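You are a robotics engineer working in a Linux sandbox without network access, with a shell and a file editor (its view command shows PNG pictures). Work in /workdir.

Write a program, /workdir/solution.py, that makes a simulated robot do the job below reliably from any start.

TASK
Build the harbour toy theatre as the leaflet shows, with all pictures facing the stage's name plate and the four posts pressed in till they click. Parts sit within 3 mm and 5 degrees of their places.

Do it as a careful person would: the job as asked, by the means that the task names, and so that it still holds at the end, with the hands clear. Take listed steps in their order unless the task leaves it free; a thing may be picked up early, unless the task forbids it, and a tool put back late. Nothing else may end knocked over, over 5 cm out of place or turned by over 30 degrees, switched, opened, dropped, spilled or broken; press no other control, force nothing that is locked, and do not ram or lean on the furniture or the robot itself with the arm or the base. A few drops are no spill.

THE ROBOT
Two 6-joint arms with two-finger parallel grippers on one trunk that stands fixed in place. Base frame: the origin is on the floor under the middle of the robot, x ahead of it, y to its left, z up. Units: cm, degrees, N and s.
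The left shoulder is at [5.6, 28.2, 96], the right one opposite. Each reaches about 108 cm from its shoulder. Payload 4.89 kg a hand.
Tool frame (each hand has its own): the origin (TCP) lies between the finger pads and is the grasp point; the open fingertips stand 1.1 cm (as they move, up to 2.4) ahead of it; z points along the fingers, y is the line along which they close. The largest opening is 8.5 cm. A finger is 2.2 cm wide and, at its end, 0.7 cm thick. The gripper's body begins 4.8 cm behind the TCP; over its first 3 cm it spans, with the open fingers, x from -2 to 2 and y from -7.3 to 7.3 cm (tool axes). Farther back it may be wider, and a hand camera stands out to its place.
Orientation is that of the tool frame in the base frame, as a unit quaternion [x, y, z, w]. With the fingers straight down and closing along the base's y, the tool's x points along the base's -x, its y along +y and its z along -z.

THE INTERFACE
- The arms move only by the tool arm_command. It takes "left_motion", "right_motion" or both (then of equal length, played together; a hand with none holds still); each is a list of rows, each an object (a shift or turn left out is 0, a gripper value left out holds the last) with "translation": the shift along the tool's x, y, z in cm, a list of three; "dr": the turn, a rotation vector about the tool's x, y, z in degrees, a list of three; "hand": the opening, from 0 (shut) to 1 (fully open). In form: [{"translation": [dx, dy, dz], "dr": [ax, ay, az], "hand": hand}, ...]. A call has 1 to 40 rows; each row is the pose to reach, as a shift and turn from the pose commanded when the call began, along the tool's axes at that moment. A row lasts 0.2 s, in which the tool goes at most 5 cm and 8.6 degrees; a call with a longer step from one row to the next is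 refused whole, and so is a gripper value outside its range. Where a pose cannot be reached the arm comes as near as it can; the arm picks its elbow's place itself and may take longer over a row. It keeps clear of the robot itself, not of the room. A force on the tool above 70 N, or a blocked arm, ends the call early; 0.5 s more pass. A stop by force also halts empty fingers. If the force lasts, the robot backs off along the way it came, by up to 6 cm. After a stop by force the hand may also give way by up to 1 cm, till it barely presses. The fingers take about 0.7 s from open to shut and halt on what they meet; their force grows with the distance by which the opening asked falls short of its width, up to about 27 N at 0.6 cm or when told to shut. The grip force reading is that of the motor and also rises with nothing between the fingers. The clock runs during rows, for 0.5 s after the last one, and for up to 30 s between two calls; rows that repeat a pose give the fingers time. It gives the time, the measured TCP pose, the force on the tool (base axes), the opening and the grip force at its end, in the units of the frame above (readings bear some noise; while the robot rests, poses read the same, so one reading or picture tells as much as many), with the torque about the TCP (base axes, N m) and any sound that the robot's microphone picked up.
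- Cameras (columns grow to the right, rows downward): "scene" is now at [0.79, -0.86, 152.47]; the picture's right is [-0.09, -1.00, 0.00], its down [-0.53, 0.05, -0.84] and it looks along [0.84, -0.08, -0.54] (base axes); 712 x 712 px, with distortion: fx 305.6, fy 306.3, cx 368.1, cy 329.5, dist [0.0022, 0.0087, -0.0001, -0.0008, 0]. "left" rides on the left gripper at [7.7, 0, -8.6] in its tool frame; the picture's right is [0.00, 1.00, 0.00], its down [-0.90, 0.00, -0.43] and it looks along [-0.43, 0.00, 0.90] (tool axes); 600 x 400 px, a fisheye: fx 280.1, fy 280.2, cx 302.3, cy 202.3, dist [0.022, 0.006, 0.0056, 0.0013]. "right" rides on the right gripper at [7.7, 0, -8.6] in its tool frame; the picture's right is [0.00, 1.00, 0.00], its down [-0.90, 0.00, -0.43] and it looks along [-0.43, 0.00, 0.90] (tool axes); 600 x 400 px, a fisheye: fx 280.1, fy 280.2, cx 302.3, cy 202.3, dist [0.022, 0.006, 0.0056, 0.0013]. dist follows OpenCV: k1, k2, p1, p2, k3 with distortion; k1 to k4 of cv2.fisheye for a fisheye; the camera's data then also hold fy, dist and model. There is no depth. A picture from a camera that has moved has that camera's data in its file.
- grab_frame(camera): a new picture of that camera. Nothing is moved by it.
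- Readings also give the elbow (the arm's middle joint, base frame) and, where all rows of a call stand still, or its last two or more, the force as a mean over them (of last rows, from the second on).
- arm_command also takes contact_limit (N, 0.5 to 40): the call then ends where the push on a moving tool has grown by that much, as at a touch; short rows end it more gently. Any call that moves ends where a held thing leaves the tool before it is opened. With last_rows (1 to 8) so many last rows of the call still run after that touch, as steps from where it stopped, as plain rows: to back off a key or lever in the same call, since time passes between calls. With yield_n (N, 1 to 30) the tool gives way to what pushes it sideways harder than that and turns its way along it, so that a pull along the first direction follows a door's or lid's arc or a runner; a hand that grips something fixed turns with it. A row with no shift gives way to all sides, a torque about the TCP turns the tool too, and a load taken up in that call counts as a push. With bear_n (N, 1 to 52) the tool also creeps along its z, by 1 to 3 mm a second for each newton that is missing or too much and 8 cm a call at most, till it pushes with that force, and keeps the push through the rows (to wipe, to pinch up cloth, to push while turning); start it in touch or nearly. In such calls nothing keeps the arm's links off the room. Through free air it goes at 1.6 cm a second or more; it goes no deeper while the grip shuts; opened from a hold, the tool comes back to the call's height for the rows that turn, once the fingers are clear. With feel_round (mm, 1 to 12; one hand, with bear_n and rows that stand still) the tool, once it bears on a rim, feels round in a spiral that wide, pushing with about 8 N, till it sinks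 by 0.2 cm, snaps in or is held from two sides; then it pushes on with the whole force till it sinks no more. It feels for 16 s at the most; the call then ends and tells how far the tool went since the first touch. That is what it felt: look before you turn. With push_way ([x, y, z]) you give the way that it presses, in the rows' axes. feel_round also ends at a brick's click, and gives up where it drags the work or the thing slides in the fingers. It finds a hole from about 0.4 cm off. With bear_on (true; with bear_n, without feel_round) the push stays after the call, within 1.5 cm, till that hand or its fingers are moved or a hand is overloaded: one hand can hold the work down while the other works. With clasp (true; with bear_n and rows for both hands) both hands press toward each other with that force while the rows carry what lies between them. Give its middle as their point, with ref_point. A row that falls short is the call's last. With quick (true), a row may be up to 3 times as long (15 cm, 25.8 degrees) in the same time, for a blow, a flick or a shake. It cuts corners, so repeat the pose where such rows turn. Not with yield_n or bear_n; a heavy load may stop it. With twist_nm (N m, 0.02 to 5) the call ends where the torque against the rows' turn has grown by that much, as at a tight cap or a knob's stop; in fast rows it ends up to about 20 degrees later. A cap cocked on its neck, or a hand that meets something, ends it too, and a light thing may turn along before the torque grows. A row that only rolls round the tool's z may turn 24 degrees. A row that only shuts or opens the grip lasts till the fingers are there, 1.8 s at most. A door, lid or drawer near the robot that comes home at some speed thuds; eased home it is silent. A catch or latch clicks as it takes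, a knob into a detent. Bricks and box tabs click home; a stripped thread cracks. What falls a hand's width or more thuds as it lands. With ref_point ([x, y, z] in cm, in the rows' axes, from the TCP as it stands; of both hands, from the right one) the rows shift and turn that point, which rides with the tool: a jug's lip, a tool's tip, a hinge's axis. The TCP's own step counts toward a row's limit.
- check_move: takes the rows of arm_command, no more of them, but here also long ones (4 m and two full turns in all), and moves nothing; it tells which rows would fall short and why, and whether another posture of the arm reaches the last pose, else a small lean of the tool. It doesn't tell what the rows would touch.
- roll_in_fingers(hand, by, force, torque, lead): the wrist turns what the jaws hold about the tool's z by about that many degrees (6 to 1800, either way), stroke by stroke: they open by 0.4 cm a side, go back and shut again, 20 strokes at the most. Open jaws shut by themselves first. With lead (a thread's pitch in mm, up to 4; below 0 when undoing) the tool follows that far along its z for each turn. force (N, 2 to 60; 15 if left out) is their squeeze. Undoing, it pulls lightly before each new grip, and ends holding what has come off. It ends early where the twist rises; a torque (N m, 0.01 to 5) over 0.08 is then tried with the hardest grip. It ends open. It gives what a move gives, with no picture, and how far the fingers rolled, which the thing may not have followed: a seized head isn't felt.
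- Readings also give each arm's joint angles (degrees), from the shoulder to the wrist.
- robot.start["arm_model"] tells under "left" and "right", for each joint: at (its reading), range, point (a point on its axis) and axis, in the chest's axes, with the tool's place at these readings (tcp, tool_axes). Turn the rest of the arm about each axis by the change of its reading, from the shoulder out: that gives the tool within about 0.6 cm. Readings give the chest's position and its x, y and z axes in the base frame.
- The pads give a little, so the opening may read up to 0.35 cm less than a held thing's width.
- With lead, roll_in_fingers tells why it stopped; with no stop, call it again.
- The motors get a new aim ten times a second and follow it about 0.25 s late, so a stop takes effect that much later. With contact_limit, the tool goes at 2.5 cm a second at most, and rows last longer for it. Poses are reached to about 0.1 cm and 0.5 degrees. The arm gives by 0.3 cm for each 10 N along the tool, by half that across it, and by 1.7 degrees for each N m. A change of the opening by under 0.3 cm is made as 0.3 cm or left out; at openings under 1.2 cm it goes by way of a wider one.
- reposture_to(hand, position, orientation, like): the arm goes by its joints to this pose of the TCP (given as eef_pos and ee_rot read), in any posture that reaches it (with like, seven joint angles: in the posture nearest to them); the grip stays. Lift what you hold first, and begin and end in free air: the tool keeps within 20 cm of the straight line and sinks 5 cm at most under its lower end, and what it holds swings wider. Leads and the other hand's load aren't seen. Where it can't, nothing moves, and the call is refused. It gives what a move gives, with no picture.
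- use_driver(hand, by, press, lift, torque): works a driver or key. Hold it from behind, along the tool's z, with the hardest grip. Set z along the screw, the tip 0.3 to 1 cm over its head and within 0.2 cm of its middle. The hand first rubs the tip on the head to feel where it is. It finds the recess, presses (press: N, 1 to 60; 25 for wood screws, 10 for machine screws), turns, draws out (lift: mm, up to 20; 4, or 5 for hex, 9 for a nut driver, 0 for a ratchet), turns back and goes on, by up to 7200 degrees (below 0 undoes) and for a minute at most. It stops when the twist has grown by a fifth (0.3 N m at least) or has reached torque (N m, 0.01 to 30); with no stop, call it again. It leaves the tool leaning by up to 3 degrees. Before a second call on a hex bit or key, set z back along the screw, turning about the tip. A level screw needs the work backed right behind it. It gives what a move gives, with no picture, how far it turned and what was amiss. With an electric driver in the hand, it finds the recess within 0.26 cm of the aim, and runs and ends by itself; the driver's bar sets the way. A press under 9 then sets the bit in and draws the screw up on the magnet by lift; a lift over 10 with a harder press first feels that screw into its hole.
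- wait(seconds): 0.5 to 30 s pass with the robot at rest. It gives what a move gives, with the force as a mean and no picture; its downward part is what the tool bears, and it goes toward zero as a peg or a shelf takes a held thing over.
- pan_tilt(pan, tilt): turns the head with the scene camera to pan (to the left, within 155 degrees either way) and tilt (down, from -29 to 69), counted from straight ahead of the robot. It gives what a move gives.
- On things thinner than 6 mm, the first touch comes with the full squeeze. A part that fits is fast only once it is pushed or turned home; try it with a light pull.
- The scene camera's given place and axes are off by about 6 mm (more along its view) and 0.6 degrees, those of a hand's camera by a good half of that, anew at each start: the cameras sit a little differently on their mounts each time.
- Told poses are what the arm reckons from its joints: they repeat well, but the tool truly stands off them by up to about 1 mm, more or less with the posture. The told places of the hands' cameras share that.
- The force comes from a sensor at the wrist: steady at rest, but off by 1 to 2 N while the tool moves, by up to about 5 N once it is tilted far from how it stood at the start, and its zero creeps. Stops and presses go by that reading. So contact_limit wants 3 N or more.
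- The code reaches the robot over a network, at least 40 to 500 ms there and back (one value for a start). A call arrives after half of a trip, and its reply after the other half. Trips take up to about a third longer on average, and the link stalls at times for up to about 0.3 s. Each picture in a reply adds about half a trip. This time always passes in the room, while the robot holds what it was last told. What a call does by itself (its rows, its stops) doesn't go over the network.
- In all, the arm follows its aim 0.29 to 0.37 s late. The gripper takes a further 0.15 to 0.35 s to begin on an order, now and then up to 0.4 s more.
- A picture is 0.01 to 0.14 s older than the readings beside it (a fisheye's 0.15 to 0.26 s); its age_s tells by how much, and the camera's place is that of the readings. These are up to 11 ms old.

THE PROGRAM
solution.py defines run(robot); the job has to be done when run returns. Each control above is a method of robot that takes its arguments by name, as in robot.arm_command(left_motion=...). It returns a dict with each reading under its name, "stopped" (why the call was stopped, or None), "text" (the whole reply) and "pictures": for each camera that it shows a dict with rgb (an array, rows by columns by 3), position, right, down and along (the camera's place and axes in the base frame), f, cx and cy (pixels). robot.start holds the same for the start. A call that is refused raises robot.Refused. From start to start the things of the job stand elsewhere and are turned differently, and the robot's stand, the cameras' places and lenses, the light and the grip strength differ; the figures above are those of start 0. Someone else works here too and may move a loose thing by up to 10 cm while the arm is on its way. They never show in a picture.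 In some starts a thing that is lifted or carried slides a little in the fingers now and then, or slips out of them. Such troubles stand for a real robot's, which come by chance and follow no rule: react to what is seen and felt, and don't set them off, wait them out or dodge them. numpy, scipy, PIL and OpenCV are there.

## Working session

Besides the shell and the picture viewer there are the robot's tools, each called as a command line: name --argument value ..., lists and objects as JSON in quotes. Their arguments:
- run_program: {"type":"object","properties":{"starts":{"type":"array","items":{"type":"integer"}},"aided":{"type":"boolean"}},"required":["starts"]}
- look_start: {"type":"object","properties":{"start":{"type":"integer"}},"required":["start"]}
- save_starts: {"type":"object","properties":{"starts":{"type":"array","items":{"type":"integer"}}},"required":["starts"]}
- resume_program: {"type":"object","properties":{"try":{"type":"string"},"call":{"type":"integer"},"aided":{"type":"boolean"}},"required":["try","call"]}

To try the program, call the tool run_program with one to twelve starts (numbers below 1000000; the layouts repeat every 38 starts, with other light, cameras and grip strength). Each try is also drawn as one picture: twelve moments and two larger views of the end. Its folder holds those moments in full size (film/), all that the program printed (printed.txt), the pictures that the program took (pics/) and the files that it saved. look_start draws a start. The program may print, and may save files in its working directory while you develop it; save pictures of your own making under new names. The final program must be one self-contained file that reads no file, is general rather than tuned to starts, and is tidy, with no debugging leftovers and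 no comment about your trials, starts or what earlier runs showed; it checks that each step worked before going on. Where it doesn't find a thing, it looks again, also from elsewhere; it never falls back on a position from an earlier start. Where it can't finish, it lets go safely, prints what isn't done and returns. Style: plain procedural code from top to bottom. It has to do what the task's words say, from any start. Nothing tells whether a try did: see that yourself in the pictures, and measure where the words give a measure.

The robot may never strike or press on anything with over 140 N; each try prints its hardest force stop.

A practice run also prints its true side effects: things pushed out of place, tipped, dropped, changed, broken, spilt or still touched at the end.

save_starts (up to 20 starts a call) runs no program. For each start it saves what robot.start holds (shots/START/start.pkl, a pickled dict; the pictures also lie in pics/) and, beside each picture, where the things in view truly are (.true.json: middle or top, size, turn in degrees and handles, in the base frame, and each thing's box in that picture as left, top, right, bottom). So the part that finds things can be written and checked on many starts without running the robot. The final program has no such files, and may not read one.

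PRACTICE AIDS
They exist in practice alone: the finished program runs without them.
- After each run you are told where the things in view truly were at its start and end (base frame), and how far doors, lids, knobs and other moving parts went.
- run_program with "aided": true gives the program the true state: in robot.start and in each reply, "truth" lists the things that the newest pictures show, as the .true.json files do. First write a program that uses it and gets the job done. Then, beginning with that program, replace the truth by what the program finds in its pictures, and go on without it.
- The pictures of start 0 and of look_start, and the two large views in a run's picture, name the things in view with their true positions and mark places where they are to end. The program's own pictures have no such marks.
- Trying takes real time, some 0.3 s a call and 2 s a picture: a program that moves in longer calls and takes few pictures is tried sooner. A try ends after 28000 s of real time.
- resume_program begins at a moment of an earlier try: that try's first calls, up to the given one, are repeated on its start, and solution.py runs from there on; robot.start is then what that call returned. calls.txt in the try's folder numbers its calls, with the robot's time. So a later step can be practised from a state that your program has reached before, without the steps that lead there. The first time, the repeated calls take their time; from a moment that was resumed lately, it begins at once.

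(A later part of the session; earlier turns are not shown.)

```bash
cd /workdir && cat src/c_motion.py src/d_find.py
```

```text
# ---------------------------------------------------------------- motion

SIDES = {"left": 1, "right": -1}
OTHER = {"left": "right", "right": "left"}
CLEARANCE = 3.5
GIVE = 0.04

robot = None
readings, sounds = {}, []
hands = {side: {"pose": pose()} for side in SIDES}


class Trouble(Exception):
    """A step did not work."""


def note(reply):
    readings.update(reply)
    sounds.extend(line for line in reply.get("text", "").splitlines() if line.startswith("heard"))
    for side in SIDES:
        tool = pose(*reply[side + "_eef_pos"])
        tool[:3, :3] = Rotation.from_quat(reply[side + "_ee_rot"]).as_matrix()
        put(hands[side], tool)
    return reply


def tool_of(side):
    return hands[side]["pose"]


def look(name):
    grippers = [{**shape(gripper_faces(readings[side + "_width"]), 10), "pose": tool_of(side)} for side in SIDES]
    return make_view(name, robot.grab_frame(camera=name)["pictures"][name], grippers)


def fingers_down(point, yaw, lean=0.0):
    return pose(*point, yaw, 180 - lean)


def raised(where, height):
    return pose(z=height) @ where


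def backed(tool, distance):
    return tool @ pose(z=-distance)


def at_height(where, z):
    return raised(where, z - where[2, 3])


def from_shoulder(side, point):
    return np.asarray(point) - (6.0, 42.0 * SIDES[side], 96.0)


def arm_bearing(side, tool):
    """The way that the arm's plane points; the wrist lies 24.2 behind the TCP and 13.4 beside that plane."""
    wrist = from_shoulder(side, tool[:3, 3] - 24.2 * tool[:3, 2])
    return bearing(wrist) + SIDES[side] * np.degrees(np.arcsin(13.4 / max(np.hypot(*wrist[:2]), 13.4)))


def spare_reach(side, tool):
    """By how much the upper arm and forearm (81.7 together) are longer than this pose needs."""
    across = level(arm_bearing(side, tool) + 90)
    wrist = from_shoulder(side, tool[:3, 3] - 24.2 * tool[:3, 2])
    return 81.7 - np.linalg.norm(wrist + SIDES[side] * 13.4 * across - 10 * unit(np.cross(tool[:3, 2], across)))


def within_reach(side, tool, spare=1.0):
    """The pose, leaned outward about the TCP as far as the arm needs to get there."""
    axis = level(bearing(from_shoulder(side, tool[:3, 3])) - 90) @ tool[:3, :3]
    for lean in np.arange(0, 40, 0.5):
        leaned = tool @ offsets(np.r_[0, 0, 0, lean * axis])
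        if spare_reach(side, leaned) > spare:
            return leaned
    raise Trouble(f"the {side} arm can't reach {tool[:3, 3].round()}")


def wrist_turn(side, tool):
    """How far the wrist is turned from the middle of its range at this pose."""
    return bearing(np.cross(level(arm_bearing(side, tool) + 90), tool[:3, 2]) @ tool[:3, :2])


def command(side, poses, opening=None, **options):
    """One arm command through these poses of the tool."""
    steps = [between(tool_of(side), where) for where in poses]
    rows = [{"translation": step[:3].tolist(), "dr": step[3:].tolist()} for step in steps]
    if opening is not None:
        rows[0]["hand"] = opening / 8.5
    return note(robot.arm_command(**{side + "_motion": rows}, **options))


def glide(side, target, opening=None, pace=1.0, **options):
    """Eases the tool straight to a pose, turning it the way round that the wrist allows."""
    start = tool_of(side)
    shift = target[:3, 3] - start[:3, 3]
    tilt = Rotation.align_vectors(target[:3, 2] @ start[:3, :3], (0, 0, 1))[0].as_rotvec(degrees=True)
    way_round = sum(sign * (wrist_turn(side, where) + arm_bearing(side, where)) for sign, where in ((1, start), (-1, target)))
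    turn = wrapped(between(start @ offsets(np.r_[0, 0, 0, tilt]), target)[5], way_round)

    def part_way(share):
        return pose(*share * shift) @ start @ offsets(np.r_[0, 0, 0, share * tilt]) @ pose(yaw=share * turn)

    count = int(max(np.linalg.norm(shift) / 3.0, np.hypot(turn, np.linalg.norm(tilt)) / 5.2) / pace) + 2
    if count > 32:
        glide(side, part_way(0.5), opening, pace, **options)
        return readings if readings["stopped"] else glide(side, target, opening, pace, **options)
    shares = (1 - np.cos(np.linspace(0, np.pi, count + 1)[1:])) / 2
    return command(side, [part_way(share) for share in shares] + [target] * 2, opening, **options)


def move(side, target, opening=None, pace=1.0, **options):
    """Goes through free air, leaning the tool where the arm is too short, and checks that it got there."""
    target = within_reach(side, target, 0.3)
    glide(side, target, opening, pace, **options)
    if readings["stopped"] or np.linalg.norm(between(tool_of(side), target)[:3]) > 1.0:
        raise Trouble(f"the {side} arm fell short of {target[:3, 3].round()}: {readings['stopped']}")


def clear_z():
    """The height at which an empty hand passes over everything."""
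    resting = [thing for thing in scene if not any(thing["on"] is hand for hand in hands.values())]
    return max(heights(resting).max() + 4, TABLE_Z + 23)


def travel(side, target, opening=None):
    """Goes up to a clear height, across, and down to a pose."""
    z = clear_z()
    if tool_of(side)[2, 3] < z - 0.5:
        move(side, at_height(tool_of(side), z))
    move(side, at_height(target, max(z, target[2, 3])), opening)
    if target[2, 3] < z - 0.5:
        move(side, target)


def set_opening(side, opening):
    return command(side, [tool_of(side)] * 4, opening)


def park(side):
    rest = fingers_down((42, 56 * SIDES[side], TABLE_Z + 31), 0)
    if np.abs(between(tool_of(side), rest)).max() > 2:
        travel(side, rest, 8.5)


def aimed(point, yaw, distance, lean=0.0, roll=0.0, ahead=12.0):
    """The tool's pose from which its camera sees a point at that distance, that many degrees off the fingers' way."""
    tool = pose(yaw=yaw, roll=roll) @ pose(pitch=180 - lean)
    sight = np.array([-np.sin(np.radians(ahead)), 0, np.cos(np.radians(ahead))])
    tool[:3, 3] = point - tool[:3, :3] @ (CAMERA_IN_TOOL + distance * sight)
    return tool


# ---------------------------------------------------------------- finding things

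ON_TABLE = (1.0, 1.0, 0.15, 0.15, 0.15, 3.0)
FALLEN = (1.0, 1.0, 1.0, 8.0, 8.0, 8.0)
OTHER_ARM = (0.15, 0.15, 0.15, 0.1, 0.1, 0.1)
LENS_SPREAD = np.array([0.35, 0.35, 0.35, 0.35, 0.35, 0.35, 0.6, 1.5, 1.5, 1.0])

FLATS = {
    "low wave": (wave_faces(wavy(3.85, 0.55, 1.45, 5.6), (22, 100, 90), (0.35, 1.15, 1.95), (60, 120, 108)), (-4.2, 2.6)),
    "sailing boat": (boat_faces(), (-2.6, 8.4)),
    "high wave": (wave_faces(wavy(5.55, 0.6, 0.75, 7.0, 0.085), (25, 50, 125), (0.4, 1.2, 2.0, 2.8), (60, 80, 140)), (3.5, 2.6)),
    "harbour houses": (houses_faces(), (2.0, 5.8)),
    "lighthouse hill": (lighthouse_faces(), (-5.7, 11.3)),
    "night sky": (flat_faces([(-8.5, 15.6), (8.5, 15.6)], (42, 33, 80), [(disc(4.25, 13.2, 1.3), (185, 165, 70))]), (0, 11.2)),
}
PACKING = ["high wave", "low wave", "harbour houses", "sailing boat", "lighthouse hill", "night sky"]


def named(name):
    return next(thing for thing in scene if thing["name"] == name)


def with_load(thing):
    return [thing] + load_of(thing)


def upright(where, z):
    return pose(*where[:2, 3], z, bearing(where[:, 0]))


def refit(views, group, spread, span, step, drifts=None):
    """Fits a group from its known pose and from a search's best guess; keeps the better fit and rates it (0 to 1)."""
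    start, fits = group[0]["pose"], []
    for searching, reaches in ((False, (3, 2.5, 2)), (False, (6, 4, 2.5, 2)), (True, (6, 4, 2.5, 2))):
        copies = [dict(view) for view in views]
        put(group[0], start)
        if searching:
            search(copies, group, span, step)
        share = align(copies, [group], [spread], drifts, reaches=reaches)[0]
        fits.append(((share + resemblance(copies, group)) / 2 - 0.01 * len(fits), group[0]["pose"], copies))
    rating, best, copies = max(fits, key=lambda fit: fit[0])
    put(group[0], best)
    views[:] = copies
    return rating


def add_part(name, kind, faces, where, on, pinch, width):
    """Enters a part; it is held from above, with the fingertips at the pinch point."""
    grip = raised(fingers_down(pinch, 0), fingertips(width))
    add_thing(name, faces, on["pose"] @ where, on, kind=kind, usual=grip, thickness=width, base=on, views=[])


def lay_out_kit():
    """Enters the kit's things in the scene, at first guesses of their places."""
    add_thing("stage", stage_faces(), pose(82, -2, TABLE_Z + STAGE_HEIGHT), z=TABLE_Z + STAGE_HEIGHT)
    holder = add_thing("holder", holder_faces(), pose(86, 25, TABLE_Z, -90), z=TABLE_Z)
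    for place, name in enumerate(PACKING):
        faces, (x, z) = FLATS[name]
        add_part(name, "flat", faces, pose(0, 3.5 * (place - 2.5), 0.6), holder, (x, 0, z), 0.4)
    tray = add_thing("tray", tray_faces(), pose(86, -33, TABLE_Z, -90), z=TABLE_Z)
    for n in range(4):
        add_part(f"post {n + 1}", "post", post_faces(), pose(6 * n - 9, -10, 0.4), tray, (0, 0, 11.9), 1.6)
    for n in range(2):
        add_part(f"rail {n + 1}", "bar", bar_faces(15, HOLE_Y, NAVY), pose(4 * n - 2, 5 * n - 4.6, 0.4), tray, (0, 0, 0), 2.0)
    add_part("plain beam", "bar", bar_faces(25, HOLE_X, WOOD), pose(0, 5.4, 0.4), tray, (0, 0, 0), 2.0)
    add_part("sunburst beam", "bar", sunburst_faces(), pose(0, 10.4, 0.4), tray, (0, -0.65, 1.3), 0.4)


def viewpoint(side, point, distance, yaw=0.0, lean=0.0, roll=0.0, ahead=12.0):
    """A clear pose within reach from which a hand's camera sees a point, leaning and standing off more if need be."""
    yaw, z = yaw + bearing(from_shoulder(side, point)), clear_z()
    for more, farther in itertools.product(range(0, 40, 2), range(20)):
        tool = aimed(point, yaw, distance + farther, lean + more, roll, ahead)
        if tool[2, 3] > z and spare_reach(side, tool) > 0.5:
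            return tool
    raise Trouble(f"the {side} hand can't look at {point.round()}")


def survey(things):
    """Finds big things on the table with the head's camera."""
    for side in SIDES:
        park(side)
    note(robot.pan_tilt(pan=0, tilt=42))
    view = look("scene")
    for thing in things:
        turn = 90 if thing["name"] == "stage" else 45
        if search([view], with_load(thing), (25, 25, 0, 0, 0, turn), 2.0) < 0.4:
            raise Trouble(f"the {thing['name']} isn't to be seen")


def sight(views, base, drifts=None):
    """Finds the stage, holder or tray anew, in case it was moved; tells whether it showed well."""
    known = base["pose"]
    put(base, upright(known, base["z"]))
    group = [base] if base["name"] == "stage" else with_load(base)
    if refit(views, group, ON_TABLE, (12, 12, 0, 0, 0, 25), 1.2, drifts) > 0.4:
        return True
    put(base, known)
    return False


def overlook(side, base):
    """Looks down on the stage, holder or tray, from other places too if need be."""
    for yaw, distance in ((0, 32), (40, 40), (-40, 40)):
        travel(side, viewpoint(side, base["pose"][:3, 3], distance, yaw, 8), 8.5)
        view = look(side)
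        if sight([view], base):
            return view
    raise Trouble(f"the {base['name']} isn't where it was seen")


def spot_part(view, part):
    """Finds what a part stands in, and the part, in a view from above; tells whether they showed well."""
    if part["on"] is None:
        views = part["views"] + [view]
        rating = refit(views, [part], np.array(FALLEN) / 4, (1, 1, 1, 0, 0, 0), 0.5)
        settle(part)
        return rating > 0.35
    if not sight([view], part["on"]):
        return False
    known = part["pose"]
    if part["kind"] == "post":
        align([view], [[part]], [(0.1, 0.05, 0.03, 0.7, 0.7, 0.2)], reaches=(4, 2.5, 2))
    elif part["kind"] == "bar" and refit([view], [part], (1, 1, 0.05, 0.1, 0.1, 3), (8, 4, 0, 0, 0, 25), 0.7) < 0.4:
        put(part, known)
        return False
    return True


def look_over(part):
    """Views of the whole way from a part's holder or tray to the stage, from a hand above it and from the head."""
    side = "left" if part["kind"] == "flat" else "right"
    if "lookout" not in part:
        part["lookout"] = viewpoint(side, (part["base"]["pose"] + named("stage")["pose"])[:3, 3] / 2, 42, ahead=20)
    park(OTHER[side])
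    travel(side, part["lookout"], 8.5)
    return [look(side), look("scene")]


def look_round(point):
    """Three close views of a point from different sides, with the nearer hand."""
    side = "left" if point[1] > 0 else "right"
    park(OTHER[side])
    views = []
    for lean, roll in ((5, -25), (28, 0), (5, 25)):
        travel(side, viewpoint(side, point, 28, 0, lean, roll, 5), 8.5)
        views.append({**look(side), "relit": True})
    return views


def guess_poses(part, after):
    """What has changed since before the part was taken, and the poses that could explain it."""
    scene[:] = [thing for thing in scene if thing is not part]
    pair = [changes(*views, part) for views in zip(part["before"], after)]
    scene.append(part)
    return pair, likely_poses(pair, part)


def best_fit(part, pair, guesses):
    """Fits the part to its close views from each guess and then turned over; keeps the best fit and rates it."""
    def rated(fit):
        return fit + overlap(pair, part, part["pose"][None])[0], part["pose"]

    fits, views, middle = [], part["views"], pose(*middle_of(part))
    for guess in [part["origin"], *guesses]:
        put(part, guess)
        fits.append(rated((align(views, [[part]], [FALLEN], reaches=(6, 4, 3, 2.5, 2, 2))[0] + resemblance(views, [part])) / 2))
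    for turned in max(fits, key=lambda fit: fit[0])[1] @ middle @ FLIPS @ np.linalg.inv(middle):
        put(part, turned)
        fits.append(rated(refit(views, [part], FALLEN, (2, 2, 2, 0, 0, 0), 0.5)))
    rating, best = max(fits, key=lambda fit: fit[0])
    put(part, best)
    return rating


def settle(part):
    """Chooses among a found part's like poses, and takes the measuring error out if it lies flat on the table."""
    where, middle = part["pose"], pose(*middle_of(part))
    if part["kind"] == "post":
        where = where @ pose(yaw=bearing(-where[1] if where[2, 2] > 0.9 else where[2]))
    elif part["thickness"] == 2.0 and where[2, 2] < 0:
        where = where @ pose(z=BAR_HEIGHT, roll=180)
    put(part, where)
    up = where[2, :3]
    if up @ unit(up.round()) > np.cos(np.radians(2.5)) and heights([part]).min() < TABLE_Z + 0.3:
        put(part, where @ middle @ offsets(np.r_[0, 0, 0, np.degrees(np.cross(up.round(), up))]) @ np.linalg.inv(middle))
        put(part, raised(part["pose"], TABLE_Z - heights([part]).min()))


def find_again(part):
    """Finds a fallen or moved part by what has changed on the table, and then looks at it closely."""
    last, origin = part["pose"], part["origin"]
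    pair, guesses = guess_poses(part, look_over(part))
    for guess in (guesses[0], last, origin):
        put(part, guess)
        part["views"] = look_round(carried(guess, middle_of(part)))
        if best_fit(part, pair, guesses) > 0.55:
            settle(part)
            if np.abs(carried(origin, part["points"]) - carried(part["pose"], part["points"])).max() < 0.7:
                part["on"] = part["base"]
            return
    raise Trouble(f"the {part['name']} isn't to be found")


# ---------------------------------------------------------------- bringing things within reach

def footprint(thing):
    """Points round a thing's outline on the table."""
    points = carried(thing["pose"], thing["points"])
    return points[points[:, 2] < points[:, 2].min() + 0.3][::3, :2]


def gap_to(points, thing, shift=(0, 0)):
    """The least distance of points from a thing's outline on the table; below 0 where they lie inside it."""
    local = (points - shift - thing["pose"][:2, 3]) @ thing["pose"][:2, :2]
    beyond = np.abs(local) - thing["points"].max(0)[:2]
    return (np.linalg.norm(beyond.clip(0), axis=-1) + beyond.max(-1).clip(None, 0)).min()


def slide(side, base, spot, height, goal):
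    """Presses the open fingers on a spot of the stage or holder and slides it till its middle is at the goal."""
    for _ in range(4):
        point = carried(base["pose"], spot)
        point[2] = TABLE_Z + height + fingertips(8.5)
        yaw = bearing(from_shoulder(side, point) if base["name"] == "stage" else base["pose"][:, 1])
        tool = within_reach(side, raised(fingers_down(point, yaw), 4), 1.5)
        travel(side, tool, 8.5)
        before = base["pose"]
        if sight([look(side)], base) and np.abs(between(before, base["pose"])[:2]).max() < 1.5:
            break
        overlook(side, base)
    glide(side, raised(tool, -6), contact_limit=8)
    touch = tool_of(side)
    shift = np.r_[goal - base["pose"][:2, 3], 0]
    pressed = raised(touch, -0.7)
    count = int(np.linalg.norm(shift) / 1.5) + 2
    command(side, [pressed] + [pose(*shift * (n + 1) / count) @ pressed for n in range(count)])
    put(base, pose(*(tool_of(side) - touch)[:2, 3]) @ base["pose"])
    glide(side, raised(tool_of(side), 5))
    overlook(side, base)


def work_spot(stage):
    """A place near the robot to which the stage can slide straight, clear of the holder and the tray."""
    holder, tray, outline = named("holder"), named("tray"), footprint(stage)
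    spots = []
    for goal in itertools.product(np.arange(57.0, 68), np.arange(-14.0, 11)):
        shift = goal - stage["pose"][:2, 3]
        on_way = min(gap_to(outline + shift * np.linspace(0.15, 1, 10)[:, None, None], thing) for thing in (holder, tray))
        at_end = min(gap_to(outline + shift, holder, holder_pull()), gap_to(outline + shift, tray))
        spots.append((np.hypot(goal[0] - 64, goal[1] + 3) + 6 * max(1 - on_way, 0) + 4 * max(3 - at_end, 0), goal))
    return np.array(min(spots)[1])


def holder_pull():
    """How far the holder has to come toward the left shoulder for the hand to reach its last flat."""
    holder = named("holder")
    point = carried(holder["pose"], (0, 8.75, 18.5))
    lack = 0.8 - spare_reach("left", fingers_down(point, 0))
    return max(lack, 0) * 1.05 * level(bearing(from_shoulder("left", point)) + 180)[:2]


def fetch_stage():
    stage = named("stage")
    for _ in range(3):
        goal = work_spot(stage)
        away = stage["pose"][:2, 3] - goal
        if np.linalg.norm(away) < 2.5:
            return
        toward = -unit(np.r_[away, 0]) @ stage["pose"][:3, :3]
        slide("left", stage, 2.0 * toward, STAGE_HEIGHT, goal)
    raise Trouble("the stage doesn't slide within reach")


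def calibrate(side):
    """Fits the hand camera's mount and lens to views of the stage from several ways."""
    stage, views = named("stage"), []
    overlook(side, stage)
    for yaw, lean, roll, ahead in ((-85, 0, 0, 10), (-85, -20, 0, 25), (-60, 25, 0, 5), (0, 0, 30, 15), (0, 25, 0, 15),
                                   (0, 0, -30, 15), (60, 25, 0, 5), (85, -20, 0, 25), (85, 0, 0, 10)):
        tools = (aimed(stage["pose"][:3, 3], yaw - 20 * SIDES[side], away, lean, roll, ahead) for away in range(24, 60))
        move(side, next(tool for tool in tools if tool[2, 3] > clear_z() - 1))
        views.append(look(side))
    share = align(views, [[stage]], [ON_TABLE], None, LENS_SPREAD, (10, 8, 6, 4, 2.5, 2))[0]
    if share < 0.8:
        raise Trouble(f"the {side} camera doesn't calibrate")


def plate_contrast(view, stage):
    """By how much the middle of the stage's front is paler than the bare wood at its ends."""
    def yellowness(xs):
        points = carried(stage["pose"], [(x, -7.5, z) for x in xs for z in (-0.5, -0.65, -0.8)])
        return np.median(tones(sample(view["image"], project(view, points)[None])[0])[:, 2])

    ends, middle = np.arange(6.2, 8.2, 0.2), np.arange(0, 5.3, 0.2)
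    return np.mean([yellowness(sign * ends) - yellowness(sign * middle) for sign in (-1, 1)])


def find_name_plate():
    """Looks closely at the stage's near side, and turns its model so that the name plate is in front."""
    stage = named("stage")
    if stage["pose"][0, 1] < 0:
        put(stage, stage["pose"] @ pose(yaw=180))
    outward = np.clip(wrapped(bearing(-stage["pose"][:, 1]), 180), 115, 245)
    side = "left" if outward < 180 else "right"
    tool = fingers_down((0, 0, 0), outward - 180, 22)
    tool[:3, 3] = carried(stage["pose"], (0, -7.5, 10.5)) + 13 * level(outward) - tool[:3, :3] @ CAMERA_IN_TOOL
    travel(side, tool, 8.5)
    view = look(side)
    if not sight([view], stage):
        raise Trouble("the stage isn't where it was seen")
    if plate_contrast(view, stage) < 0.15:
        put(stage, stage["pose"] @ pose(yaw=180))
    park(side)
```

```bash
cd /workdir && cat src/e_parts.py src/f_run.py
```

```text
# ---------------------------------------------------------------- choosing a grip

def obstacles(part, radius=30.0):
    """Points on the other things near a part."""
    points = np.concatenate([carried(thing["pose"], surface(thing)) for thing in scene if thing is not part])
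    return points[np.linalg.norm(points[:, :2] - carried(part["pose"], middle_of(part))[:2], axis=1) < radius]


def room(tool, points, opening, width, margin=0.0, between_fingers=False):
    """How much farther the gripper can come along its z before it meets any of the points."""
    x, y, z = ((points - tool[:3, 3]) @ tool[:3, :3]).T
    tip, aside, beyond = fingertips(width), np.abs(x) - margin, np.abs(y) - opening / 2 - margin
    finger = (beyond > -0.15) | (not between_fingers)
    zones = [finger & (aside < 1.25) & (beyond < 0.8), finger & (aside < 2.0) & (np.abs(y) < 7.4 + margin),
             np.hypot(x, y) < 4.2 + margin, np.hypot(x - 7, y) < 3.5 + margin, np.hypot(x, y) < 7]
    return (z - np.select(zones, [tip, tip - 3.3 - 0.72 * (beyond - 1.6).clip(0), -4.6, -7, -20], -99)).min()


def table_room(tool, opening, width):
    """The same for the table."""
    tip, half = fingertips(width), opening / 2
    corners = [(x * a, y * b, c) for a, b, c in ((1.1, half + 0.7, tip), (2, half + 3.4, tip - 4.7), (2, 7.3, -4.8))
               for x in (-1, 1) for y in (-1, 1)]
    return (carried(tool, corners + [(9.5, 0, -7.5)])[:, 2].min() - TABLE_Z) / -tool[2, 2]


def pinches(part):
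    """Grips across a part's thin axes that point more or less down, with the fingertips just at it, and their widths."""
    for roll, pitch in itertools.product((0,) if part["kind"] == "post" else (0, 90), range(0, 360, 15)):
        frame = pose(roll=roll) @ pose(pitch=pitch)
        local = surface(part) @ frame[:3, :3]
        if (part["pose"] @ frame)[2, 2] > -0.62:
            continue
        for x in np.arange(local[:, 0].min() + 1.0, local[:, 0].max() - 0.9, 0.8):
            band = local[np.abs(local[:, 0] - x) < 1.15]
            band = band[band[:, 2] < band[:, 2].min() + 3.0]
            low, high = band[:, 1].min(), band[:, 1].max()
            sides = [band[(np.abs(band[:, 1] - y) < 0.1 + 0.03 * (high - low)) & (np.abs(band[:, 0] - x) < 0.5), 2]
                     for y in (low, high)]
            if high - low < 7.8 and all(len(side) for side in sides):
                grip = frame @ pose(x, (low + high) / 2, max(side.min() for side in sides) - fingertips(high - low))
                yield from ((grip @ pose(yaw=yaw), high - low) for yaw in (0, 180))


def seat_for(side, part, grip):
    """The wrist's turn at the stage with this grip, and the one of the part's like seats that suits it."""
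    turns = [abs(wrist_turn(side, named("stage")["pose"] @ seat @ grip)) for seat in part["seats"]]
    best = 0 if part["kind"] == "post" and turns[0] < 155 else np.argmin(turns)
    return turns[best], part["seats"][best]


def usual_grips(side, part):
    """The grips with which this hand can place the part, the easiest first."""
    ways = [(seat_for(side, part, grip)[0], grip) for grip in (part["usual"], part["usual"] @ pose(yaw=180))]
    return [grip for turn, grip in sorted(ways, key=lambda way: way[0]) if turn < 158]


def free_spot(side):
    return np.array([59.0, named("stage")["pose"][1, 3] + 27 * SIDES[side], TABLE_Z + 30])


def handover(side, part, grip, width):
    """The other hand's grip and the part's pose for passing it on, with the hands meeting like a V; None if there is none."""
    giver, ways = carried(grip, surface(shape(gripper_faces(width + 1), 1.0))), []
    for other in usual_grips(OTHER[side], part):
        half = np.arccos(np.clip(grip[:3, 2] @ other[:3, 2], -1, 1)) / 2
        if 20 < np.degrees(half) < 62 and room(other, giver, part["thickness"] + 2.4, part["thickness"], 0.2) > 0.3:
            downs = [(0, -SIDES[hand] * np.sin(half), -np.cos(half)) for hand in (side, OTHER[side])]
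            turn = Rotation.align_vectors(downs, [grip[:3, 2], other[:3, 2]])[0].as_rotvec(degrees=True)
            for yaw in (0, -20, 20):
                where = pose(*free_spot(side), yaw) @ offsets(np.r_[0, 0, 0, turn]) @ pose(*-grip[:3, 3])
                strain = max(abs(wrist_turn(side, where @ grip)), abs(wrist_turn(OTHER[side], where @ other)), 130)
                ways += [(strain + abs(yaw) / 2, other, where)] * int(strain < 155)
    return min(ways, key=lambda way: way[0])[1:] if ways else None


def choose_grasp(part, random):
    """The best way to take a part as it lies: the hand, the grip, its width and the opening; None if there is none."""
    others, own, plans = obstacles(part), carried(part["pose"], surface(part)), []
    deep = min(part["points"][np.abs(part["points"][:, 0] - part["usual"][0, 3]) < 1.2, 2].max()
               - carried(part["usual"], (0, 0, fingertips(part["thickness"])))[2], 6)
    usual = [(backed(part["usual"] @ pose(yaw=yaw), deep), part["thickness"]) for yaw in (0, 180)]
    for number, (grip, width) in enumerate(usual + list(pinches(part))):
        tool, most = part["pose"] @ grip, deep if number < 2 else 3.0
        for opening in (min(width + 1.4, 8.5), width + 0.6) if tool[2, 2] < -0.62 else ():
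            depth = min(most, table_room(tool, opening, width), room(tool, others, opening, width),
                        room(tool, own, opening, width, 0, True))
            if depth > (0.6 * min(most, 3) if number < 2 else 0.25 if part["kind"] == "flat" and width > 1 else 0.6):
                lever = np.linalg.norm((middle_of(part) - grip[:3, 3]) @ grip[:3, :2])
                merit = min(depth, 2) - lever / 5 - width / 6 - 3 * tool[2, 2] + 0.7 * (opening - width)
                plans.append((merit + 10 * (number < 2) + random(), number < 2, backed(grip, -depth), width, opening))
                break
    last_resort = None
    for _, is_usual, grip, width, opening in sorted(plans, key=lambda plan: -plan[0]):
        tool = part["pose"] @ grip
        for side in sorted(SIDES, key=lambda side: -SIDES[side] * tool[1, 3]):
            if abs(wrist_turn(side, tool)) < 150 and spare_reach(side, tool) > (-6 if is_usual and deep > 2 else 0.3):
                if seat_for(side, part, grip)[0] < 158 if is_usual else handover(side, part, grip, width):
                    return side, grip, width, opening
                last_resort = last_resort or (side, grip, width, opening)
    return last_resort


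# ---------------------------------------------------------------- taking parts

def check_hold(side, part):
    if abs(readings[side + "_width"] - part["width"]) > 0.25 + 0.05 * part["width"]:
        raise Trouble(f"the {part['name']} isn't in the fingers")


def standoff(part, grip):
    """How far back from a grip the fingertips are just clear of the part."""
    x, _, z = carried(np.linalg.inv(grip), surface(part)).T
    return fingertips(0) - z[np.abs(x) < 1.5].min()


def close_on(side, part, grip, width):
    """Shuts the fingers on a part, and notes how they hold it."""
    grip = backed(grip, -between(part["pose"] @ grip, tool_of(side))[2])
    advance = fingertips(width) - fingertips(readings[side + "_width"]) if readings["stopped"] else 0
    command(side, [backed(tool_of(side), advance)] * 6, 0)
    part["width"], part["grip"] = width, backed(grip, advance)
    check_hold(side, part)
    part["on"] = hands[side]
    put(part, tool_of(side) @ np.linalg.inv(part["grip"]))


def take(side, part, grip, width, opening):
    """Grips a part after a look from above and a last one from close by; tells whether it was still in place."""
    over, in_holder = standoff(part, grip), part["on"] is named("holder")
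    tool = part["pose"] @ grip
    park(OTHER[side])
    travel(side, backed(tool, np.clip((tool[2, 3] - clear_z() - 1) / tool[2, 2], over + 1.2, 28)), 3.0 if in_holder else opening)
    for close in (False, True):
        before = part["pose"]
        if close:
            move(side, backed(before @ grip, over + 1.2), contact_limit=10)
        if not spot_part(look(side), part):
            raise Trouble(f"the {part['name']} isn't where it was seen")
        if np.linalg.norm(between(before @ grip, part["pose"] @ grip) / (1, 1, 1, 6, 6, 6)) > 1.0:
            return False
    tool = within_reach(side, part["pose"] @ grip, 0.3)
    move(side, backed(tool, over + 0.8))
    if in_holder:
        move(side, backed(tool, over - 0.8), contact_limit=8)
        set_opening(side, opening)
    glide(side, backed(tool, -0.8 * (over < 1.3)), contact_limit=5 if over < 1.3 else 8)
    if between(tool_of(side), tool)[2] > 0.5:
        raise Trouble(f"the fingers met something above the {part['name']}")
    close_on(side, part, grip, width)
    return True


def nudge(part):
    """Presses the fingertips on a part that can't be gripped where it lies, and draws it toward free table."""
    own, others = carried(part["pose"], surface(part)), obstacles(part)
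    middle = carried(part["pose"], middle_of(part))
    side = "left" if middle[1] > 0 else "right"
    walls = KDTree(np.r_[others[others[:, 2] > own[:, 2].min() + 0.25], [(0, 0, 0)]])

    def merit(shift):
        gaps = [min(walls.query(own + share * shift)[0].min(), 2.5) for share in (0.33, 0.67, 1)]
        return sum(gaps) - 0.1 * np.linalg.norm((middle + shift - free_spot(side))[:2])

    shift = max((length * level(angle) for length in (2, 6) for angle in range(0, 360, 20)), key=merit)
    yaw = wrapped(bearing(part["pose"][:, 0]), bearing(from_shoulder(side, middle)), 180)
    for point in sorted(own[::5], key=lambda point: np.linalg.norm((point - middle)[:2])):
        tool = within_reach(side, raised(fingers_down(point, yaw), 10))
        tool = backed(tool, -room(tool, own, 0, 0))
        if room(tool, others, 0, 0) > 0.3:
            travel(side, backed(tool, 2), 0)
            glide(side, backed(tool, -1), contact_limit=5)
            command(side, [pose(*shift * n / 10) @ raised(tool_of(side), -0.2) for n in range(11)])
            put(part, pose(*shift) @ part["pose"])
            return glide(side, raised(tool_of(side), 5))
    raise Trouble(f"the {part['name']} lies where the fingers can't get at it")


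def floor_along(part, start, end):
    """The height at which a held part clears everything near its straight way between two points."""
    points, way = obstacles(part, 200), (end - start)[:2]
    along = ((points[:, :2] - start[:2]) @ way / max(way @ way, 1e-6)).clip(0, 1)
    size = np.linalg.norm(part["points"] - part["grip"][:3, 3], axis=1).max()
    near = np.linalg.norm(points[:, :2] - start[:2] - along[:, None] * way, axis=1) < size + 1
    return points[near, 2].max(initial=TABLE_Z) + CLEARANCE


def rise(side, part, floor):
    """Raises the held part till it is no lower than that."""
    for _ in range(2):
        if heights([part]).min() < floor - 0.5:
            move(side, raised(tool_of(side), floor - heights([part]).min()))
    check_hold(side, part)


def lift(side, part, source):
    """Draws the held part out of where it stood; a flat leaves the holder over the low flats in front of it."""
    move(side, backed(tool_of(side), 2.0), pace=0.4)
    check_hold(side, part)
    if source is named("holder"):
        ahead = [other for other in load_of(source) if between(part["pose"], other["pose"])[1] < -1]
        rise(side, part, heights(ahead + [source]).max() + CLEARANCE)
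        move(side, pose(*-12 * source["pose"][:3, 1]) @ tool_of(side))


def to_free_spot(side, part):
    spot = free_spot(side)
    rise(side, part, floor_along(part, tool_of(side)[:3, 3], spot))
    move(side, pose(*(spot - tool_of(side)[:3, 3])[:2], max(spot[2] - tool_of(side)[2, 3], 0)) @ tool_of(side))


def put_down(side, part):
    """Lays the held part on free table."""
    to_free_spot(side, part)
    lowest = min(heights([part]).min(), tool_of(side)[2, 3] - fingertips(0))
    move(side, raised(tool_of(side), TABLE_Z + 3 - lowest))
    glide(side, raised(tool_of(side), -3), contact_limit=5)
    set_opening(side, min(part["width"] + 2, 8.5))
    part["on"] = None
    move(side, backed(tool_of(side), standoff(part, part["grip"]) + 2))


def fit_in_hand(views, side, part):
    """Fits the held part to the views; it can only have slid and turned between the pads."""
    squared, axes = tool_of(side) @ np.linalg.inv(part["grip"]), np.abs(part["grip"][:3, 1]).round()
    free = np.r_[1 - axes, axes]
    spread = 0.03 + free * np.repeat((0.4, 3.0), 3)
    put(part, squared @ offsets(between(squared, part["pose"]) * free))
    if refit(views, [part], spread, free * np.repeat((2, 20), 3), 0.4) < 0.33:
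        raise Trouble(f"the {part['name']} isn't to be seen in the fingers")
    return spread


def hand_over(side, part, grip, where):
    """Passes the held part to the other hand, which takes it with the given grip."""
    other, over, opening = OTHER[side], standoff(part, grip), part["width"] + 1.5
    to_free_spot(side, part)
    move(side, where @ part["grip"])
    travel(other, backed(part["pose"] @ grip, over + 12), part["thickness"] + 2.4)
    for distance in (6, 1.5):
        check_hold(side, part)
        fit_in_hand([look(side), look(other)], side, part)
        move(other, backed(part["pose"] @ grip, over + distance))
    fit_in_hand([look(side), look(other)], side, part)
    move(other, backed(part["pose"] @ grip, over + 0.8))
    move(other, part["pose"] @ grip, contact_limit=8)
    close_on(other, part, grip, part["thickness"])
    set_opening(side, min(opening, 8.5))
    move(side, backed(tool_of(side), 12))
    park(side)


def fetch(part, random):
    """Gets a part into a hand with its usual grip, and tells which hand that is."""
    for _ in range(8):
        if part["on"] is None and not part["views"]:
            find_again(part)
        source = part["on"]
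        if source is not None and part["kind"] != "bar":
            side = "left" if part["kind"] == "flat" else "right"
            grip = usual_grips(side, part)[0] if part["kind"] == "flat" else part["usual"]
            plan = side, grip, part["thickness"], 1.5 if part["kind"] == "flat" else 3.5
        else:
            plan = choose_grasp(part, random)
        if plan is None:
            nudge(part)
        elif take(plan[0], part, *plan[1:]):
            side, grip, width = plan[:3]
            lift(side, part, source)
            if grip[2, 2] < -0.999 and abs(grip[0, 3] - part["usual"][0, 3]) < 1e-3 and seat_for(side, part, grip)[0] < 158:
                return side
            passing = handover(side, part, grip, width)
            if passing:
                hand_over(side, part, *passing)
                return OTHER[side]
            put_down(side, part)
        else:
            continue
        part["views"] = []
    raise Trouble(f"the {part['name']} can't be gripped")


# ---------------------------------------------------------------- placing parts

ATTEMPTS = 6


def watch(side, point, facing):
    """Holds a hand's camera beside a point, as squarely to the facing as its side of the table allows."""
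    def squareness(angle):
        cosine = np.cos(np.radians(angle - facing))
        return abs(cosine) + 0.1 * cosine - 0.002 * abs(abs(angle) - 115)

    angle = max(SIDES[side] * np.arange(70, 146, 5), key=squareness)
    tool = fingers_down((0, 0, 0), angle - 180, 45)
    tool[:3, 3] = np.r_[point[:2], max(clear_z() + 3, point[2] + 12)] + 30 * level(angle) - tool[:3, :3] @ CAMERA_IN_TOOL
    travel(side, tool, 8.5)


def measure(side, part):
    """Fits the stage and the held part to pictures from both hands."""
    check_hold(side, part)
    stage, views, drifts = named("stage"), [look(side), look(OTHER[side])], [np.zeros(6), OTHER_ARM]
    if not sight(views, stage, drifts):
        raise Trouble("the stage isn't where it was seen")
    align(views, [[stage], [part]], [ON_TABLE, fit_in_hand(views, side, part)], drifts, reaches=(3, 2))


def seat_of(part):
    return named("stage")["pose"] @ part["seat"]


def tool_for(side, part, height):
    """The tool's pose that holds the part that high over its seat."""
    return raised(seat_of(part), height) @ np.linalg.solve(part["pose"], tool_of(side))


def off_seat(part):
    return between(seat_of(part), part["pose"])


def carry(side, part):
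    """Brings the held part over its seat, and the other hand's camera to watch it."""
    goal = seat_of(part)
    floor = floor_along(part, tool_of(side)[:3, 3], (goal @ part["grip"])[:3, 3])
    rise(side, part, floor)
    move(side, tool_for(side, part, floor - goal[2, 3]))
    lower = heights(with_load(named("stage"))).max() + CLEARANCE
    if lower < floor - 1:
        move(side, tool_for(side, part, lower - goal[2, 3]))
    watch(OTHER[side], (goal @ part["grip"])[:3, 3], bearing(-goal[:, 1]))


def upward_force(side):
    return readings[side + "_mean force"][2]


def start_in(side, part):
    """Feeds the held part into the mouth of its seat, feeling about if it catches; tells whether it went in."""
    move(side, tool_for(side, part, part["depth"] + 0.3))
    above, idle = pose(*(seat_of(part) - part["pose"])[:2, 3]) @ tool_of(side), np.array(readings[side + "_mean force"])
    command(side, [raised(above, -drop) for drop in (0, 0.2, 0.4, 0.55, 0.7, 0.8, 0.8, 0.8, 0.8)])
    if np.linalg.norm(readings[side + "_mean force"] - idle) > 2.5:
        pressed, axes = tool_of(side), named("stage")["pose"][:3, :2]
        path = [0.3 * min(n / 8, 1) * axes @ level(45 * n)[:2] for n in range(1, 17)] + [np.zeros(3)] * 3
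        command(side, [pose(*shift) @ pressed for shift in path])
    return upward_force(side) - idle[2] < 6


def ease(side):
    """Takes back the push that the arm's give still holds."""
    for _ in range(3):
        if upward_force(side) > 4:
            command(side, [raised(tool_of(side), GIVE * upward_force(side))] * 4)


def clicked():
    return any("snap" in sound or "click" in sound for sound in sounds)


def is_seated(part):
    miss, ends = off_seat(part), np.abs(part["points"][:, 0]).max()
    return abs(miss[1]) < 0.3 and miss[2] + ends * np.radians(abs(miss[4])) < 0.6


def push_home(side, part):
    """Pushes the held part down into its seat; tells whether it is in."""
    glide(side, raised(tool_of(side), -off_seat(part)[2] - 0.2), pace=0.2)
    if part["kind"] == "post":
        for _ in range(16):
            if not clicked() and upward_force(side) < 52:
                command(side, [raised(tool_of(side), -0.3)] * 5)
        ease(side)
        return clicked()
    ease(side)
    measure(side, part)
    return is_seated(part)


def place(side, part):
    """Sets the held part into its seat and lets go once it is in; a flat is let go narrowly, so that it stays upright."""
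    measure(side, part)
    sounds.clear()
    for _ in range(4):
        move(side, tool_for(side, part, part["depth"] + 0.8), contact_limit=10)
        measure(side, part)
        if start_in(side, part) and push_home(side, part):
            break
        glide(side, raised(tool_of(side), part["depth"] + 1.5 - off_seat(part)[2]), pace=0.4)
        measure(side, part)
    else:
        raise Trouble(f"the {part['name']} doesn't go into its place")
    set_opening(side, part["width"] + 1.0)
    if part["kind"] == "flat":
        set_opening(side, part["width"] + 0.35)
    part["on"] = named("stage")
    put(part, seat_of(part))
    move(side, raised(tool_of(side), standoff(part, part["grip"]) + 2), pace=0.5)


def let_go():
    """Takes the empty hands out of the way, then lays down what is still held; a lost part is left to be found again."""
    for side in sorted(SIDES, key=lambda side: len(load_of(hands[side]))):
        for part in load_of(hands[side]):
            try:
                check_hold(side, part)
                put_down(side, part)
            except (Trouble, robot.Refused):
                put(part, pose(*part["pose"][:2, 3], TABLE_Z))
            part["on"], part["views"] = None, []
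        if tool_of(side)[2, 3] < clear_z() - 0.5:
            set_opening(side, min(readings[side + "_width"] + 1, 8.5))
            glide(side, within_reach(side, backed(tool_of(side), 4)))
        park(side)


def install(name, seats):
    """Takes a part and sets it into a seat; after a mishap it finds the part again and starts over."""
    part, random = named(name), np.random.default_rng(0)
    part.update(seats=seats, depth=POST_LENGTH - PEG_LENGTH - seats[0][2, 3] if part["kind"] == "bar" else PEG_LENGTH)
    part["before"] = look_over(part)
    spot_part(part["before"][0], part)
    part["origin"] = part["pose"]
    for attempt in range(ATTEMPTS):
        try:
            side = fetch(part, lambda: 0.2 * attempt * random.normal())
            part["seat"] = seat_for(side, part, part["grip"])[1]
            carry(side, part)
            return place(side, part)
        except (Trouble, robot.Refused) as trouble:
            if part["on"] is named("stage"):
                return let_go()
            print(f"{trouble}; trying the {name} again")
            let_go()
            part["views"] = []
            if attempt > 1:
                part["on"] = None
            elif part["on"] is not None and not spot_part(overlook("left" if part["kind"] == "flat" else "right", part["on"]), part):
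                part["on"] = None
    raise Trouble(f"the {name} can't be set in its place")


def straighten(name):
    """Stands a tall flat upright in its slot again, by closing the fingers loosely round its top."""
    flat = named(name)
    grip = usual_grips("left", flat)[0]
    tool = backed(flat["pose"] @ grip, standoff(flat, grip) - 1.2)
    travel("left", backed(tool, 2.5), flat["thickness"] + 0.125 * flat["points"][:, 2].max())
    glide("left", tool, contact_limit=5)
    set_opening("left", flat["thickness"] + 0.35)
    move("left", backed(tool, 4), pace=0.5)


# ---------------------------------------------------------------- the job

def start_up(the_robot):
    global robot
    robot = the_robot
    note(robot.start)
    lay_out_kit()
    survey([named(name) for name in ("holder", "tray", "stage")])
    view = overlook("right", named("tray"))
    for part in load_of(named("tray"))[4:]:
        spot_part(view, part)
    park("right")
    overlook("left", named("holder"))
    overlook("left", named("stage"))
    fetch_stage()
    for side in SIDES:
        calibrate(side)
        park(side)
    find_name_plate()


def pull_holder():
    holder = named("holder")
    holder["home"] = holder["pose"][:2, 3]
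    for _ in range(3):
        pull = holder_pull()
        if np.linalg.norm(pull) < 0.3:
            return
        slide("left", holder, (0, -4, 0), 1.9, holder["pose"][:2, 3] + pull + 0.7 * unit(pull))


def return_holder():
    holder = named("holder")
    for _ in range(3):
        if np.linalg.norm(holder["home"] - holder["pose"][:2, 3]) < 1.5:
            return
        slide("left", holder, (0, 0, 0), 1.9, holder["home"])


def steps():
    stage, tray = named("stage"), named("tray")
    out = [(install, name, [pose(0, (slot - 2.5) * SLOT_PITCH, -SLOT_DEPTH)]) for slot, name in enumerate(FLATS)]
    out.insert(4, (pull_holder,))
    out += [(return_holder,), (park, "left")]
    holes = sorted(itertools.product((-HOLE_X, HOLE_X), (-HOLE_Y, HOLE_Y)),
                   key=lambda hole: -np.linalg.norm(carried(stage["pose"], (*hole, 0)) - tray["pose"][:3, 3]))
    out += [(install, f"post {n + 1}", [pose(x, y, -PEG_LENGTH, yaw + 180 * (x > 0)) for yaw in (0, 180)])
            for n, (x, y) in enumerate(holes)]
    out += [(park, "right")] + [(straighten, name) for name in ("sailing boat", "lighthouse hill", "night sky")] + [(park, "left")]
    out += [(install, f"rail {n + 1}", [pose(x, 0, POST_BODY, yaw) for yaw in (90, -90)]) for n, x in enumerate((-HOLE_X, HOLE_X))]
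    out += [(install, "sunburst beam", [pose(0, -HOLE_Y, POST_BODY + BAR_HEIGHT)]),
            (install, "plain beam", [pose(0, HOLE_Y, POST_BODY + BAR_HEIGHT, yaw) for yaw in (0, 180)])]
    return out + [(park, "left"), (park, "right")]



def run(robot):
    left = ["the whole theatre"]
    try:
        start_up(robot)
        plan = steps()
        for number, (step, *arguments) in enumerate(plan):
            left = [rest[1] for rest in plan[number:] if rest[0] is install]
            step(*arguments)
        print("The theatre is built.")
    except (Trouble, robot.Refused) as trouble:
        print(f"Stopped because {trouble}. Not done: {', '.join(left)}.")
        try:
            let_go()
        except (Trouble, robot.Refused) as trouble:
            print(f"The hands aren't parked: {trouble}.")
```

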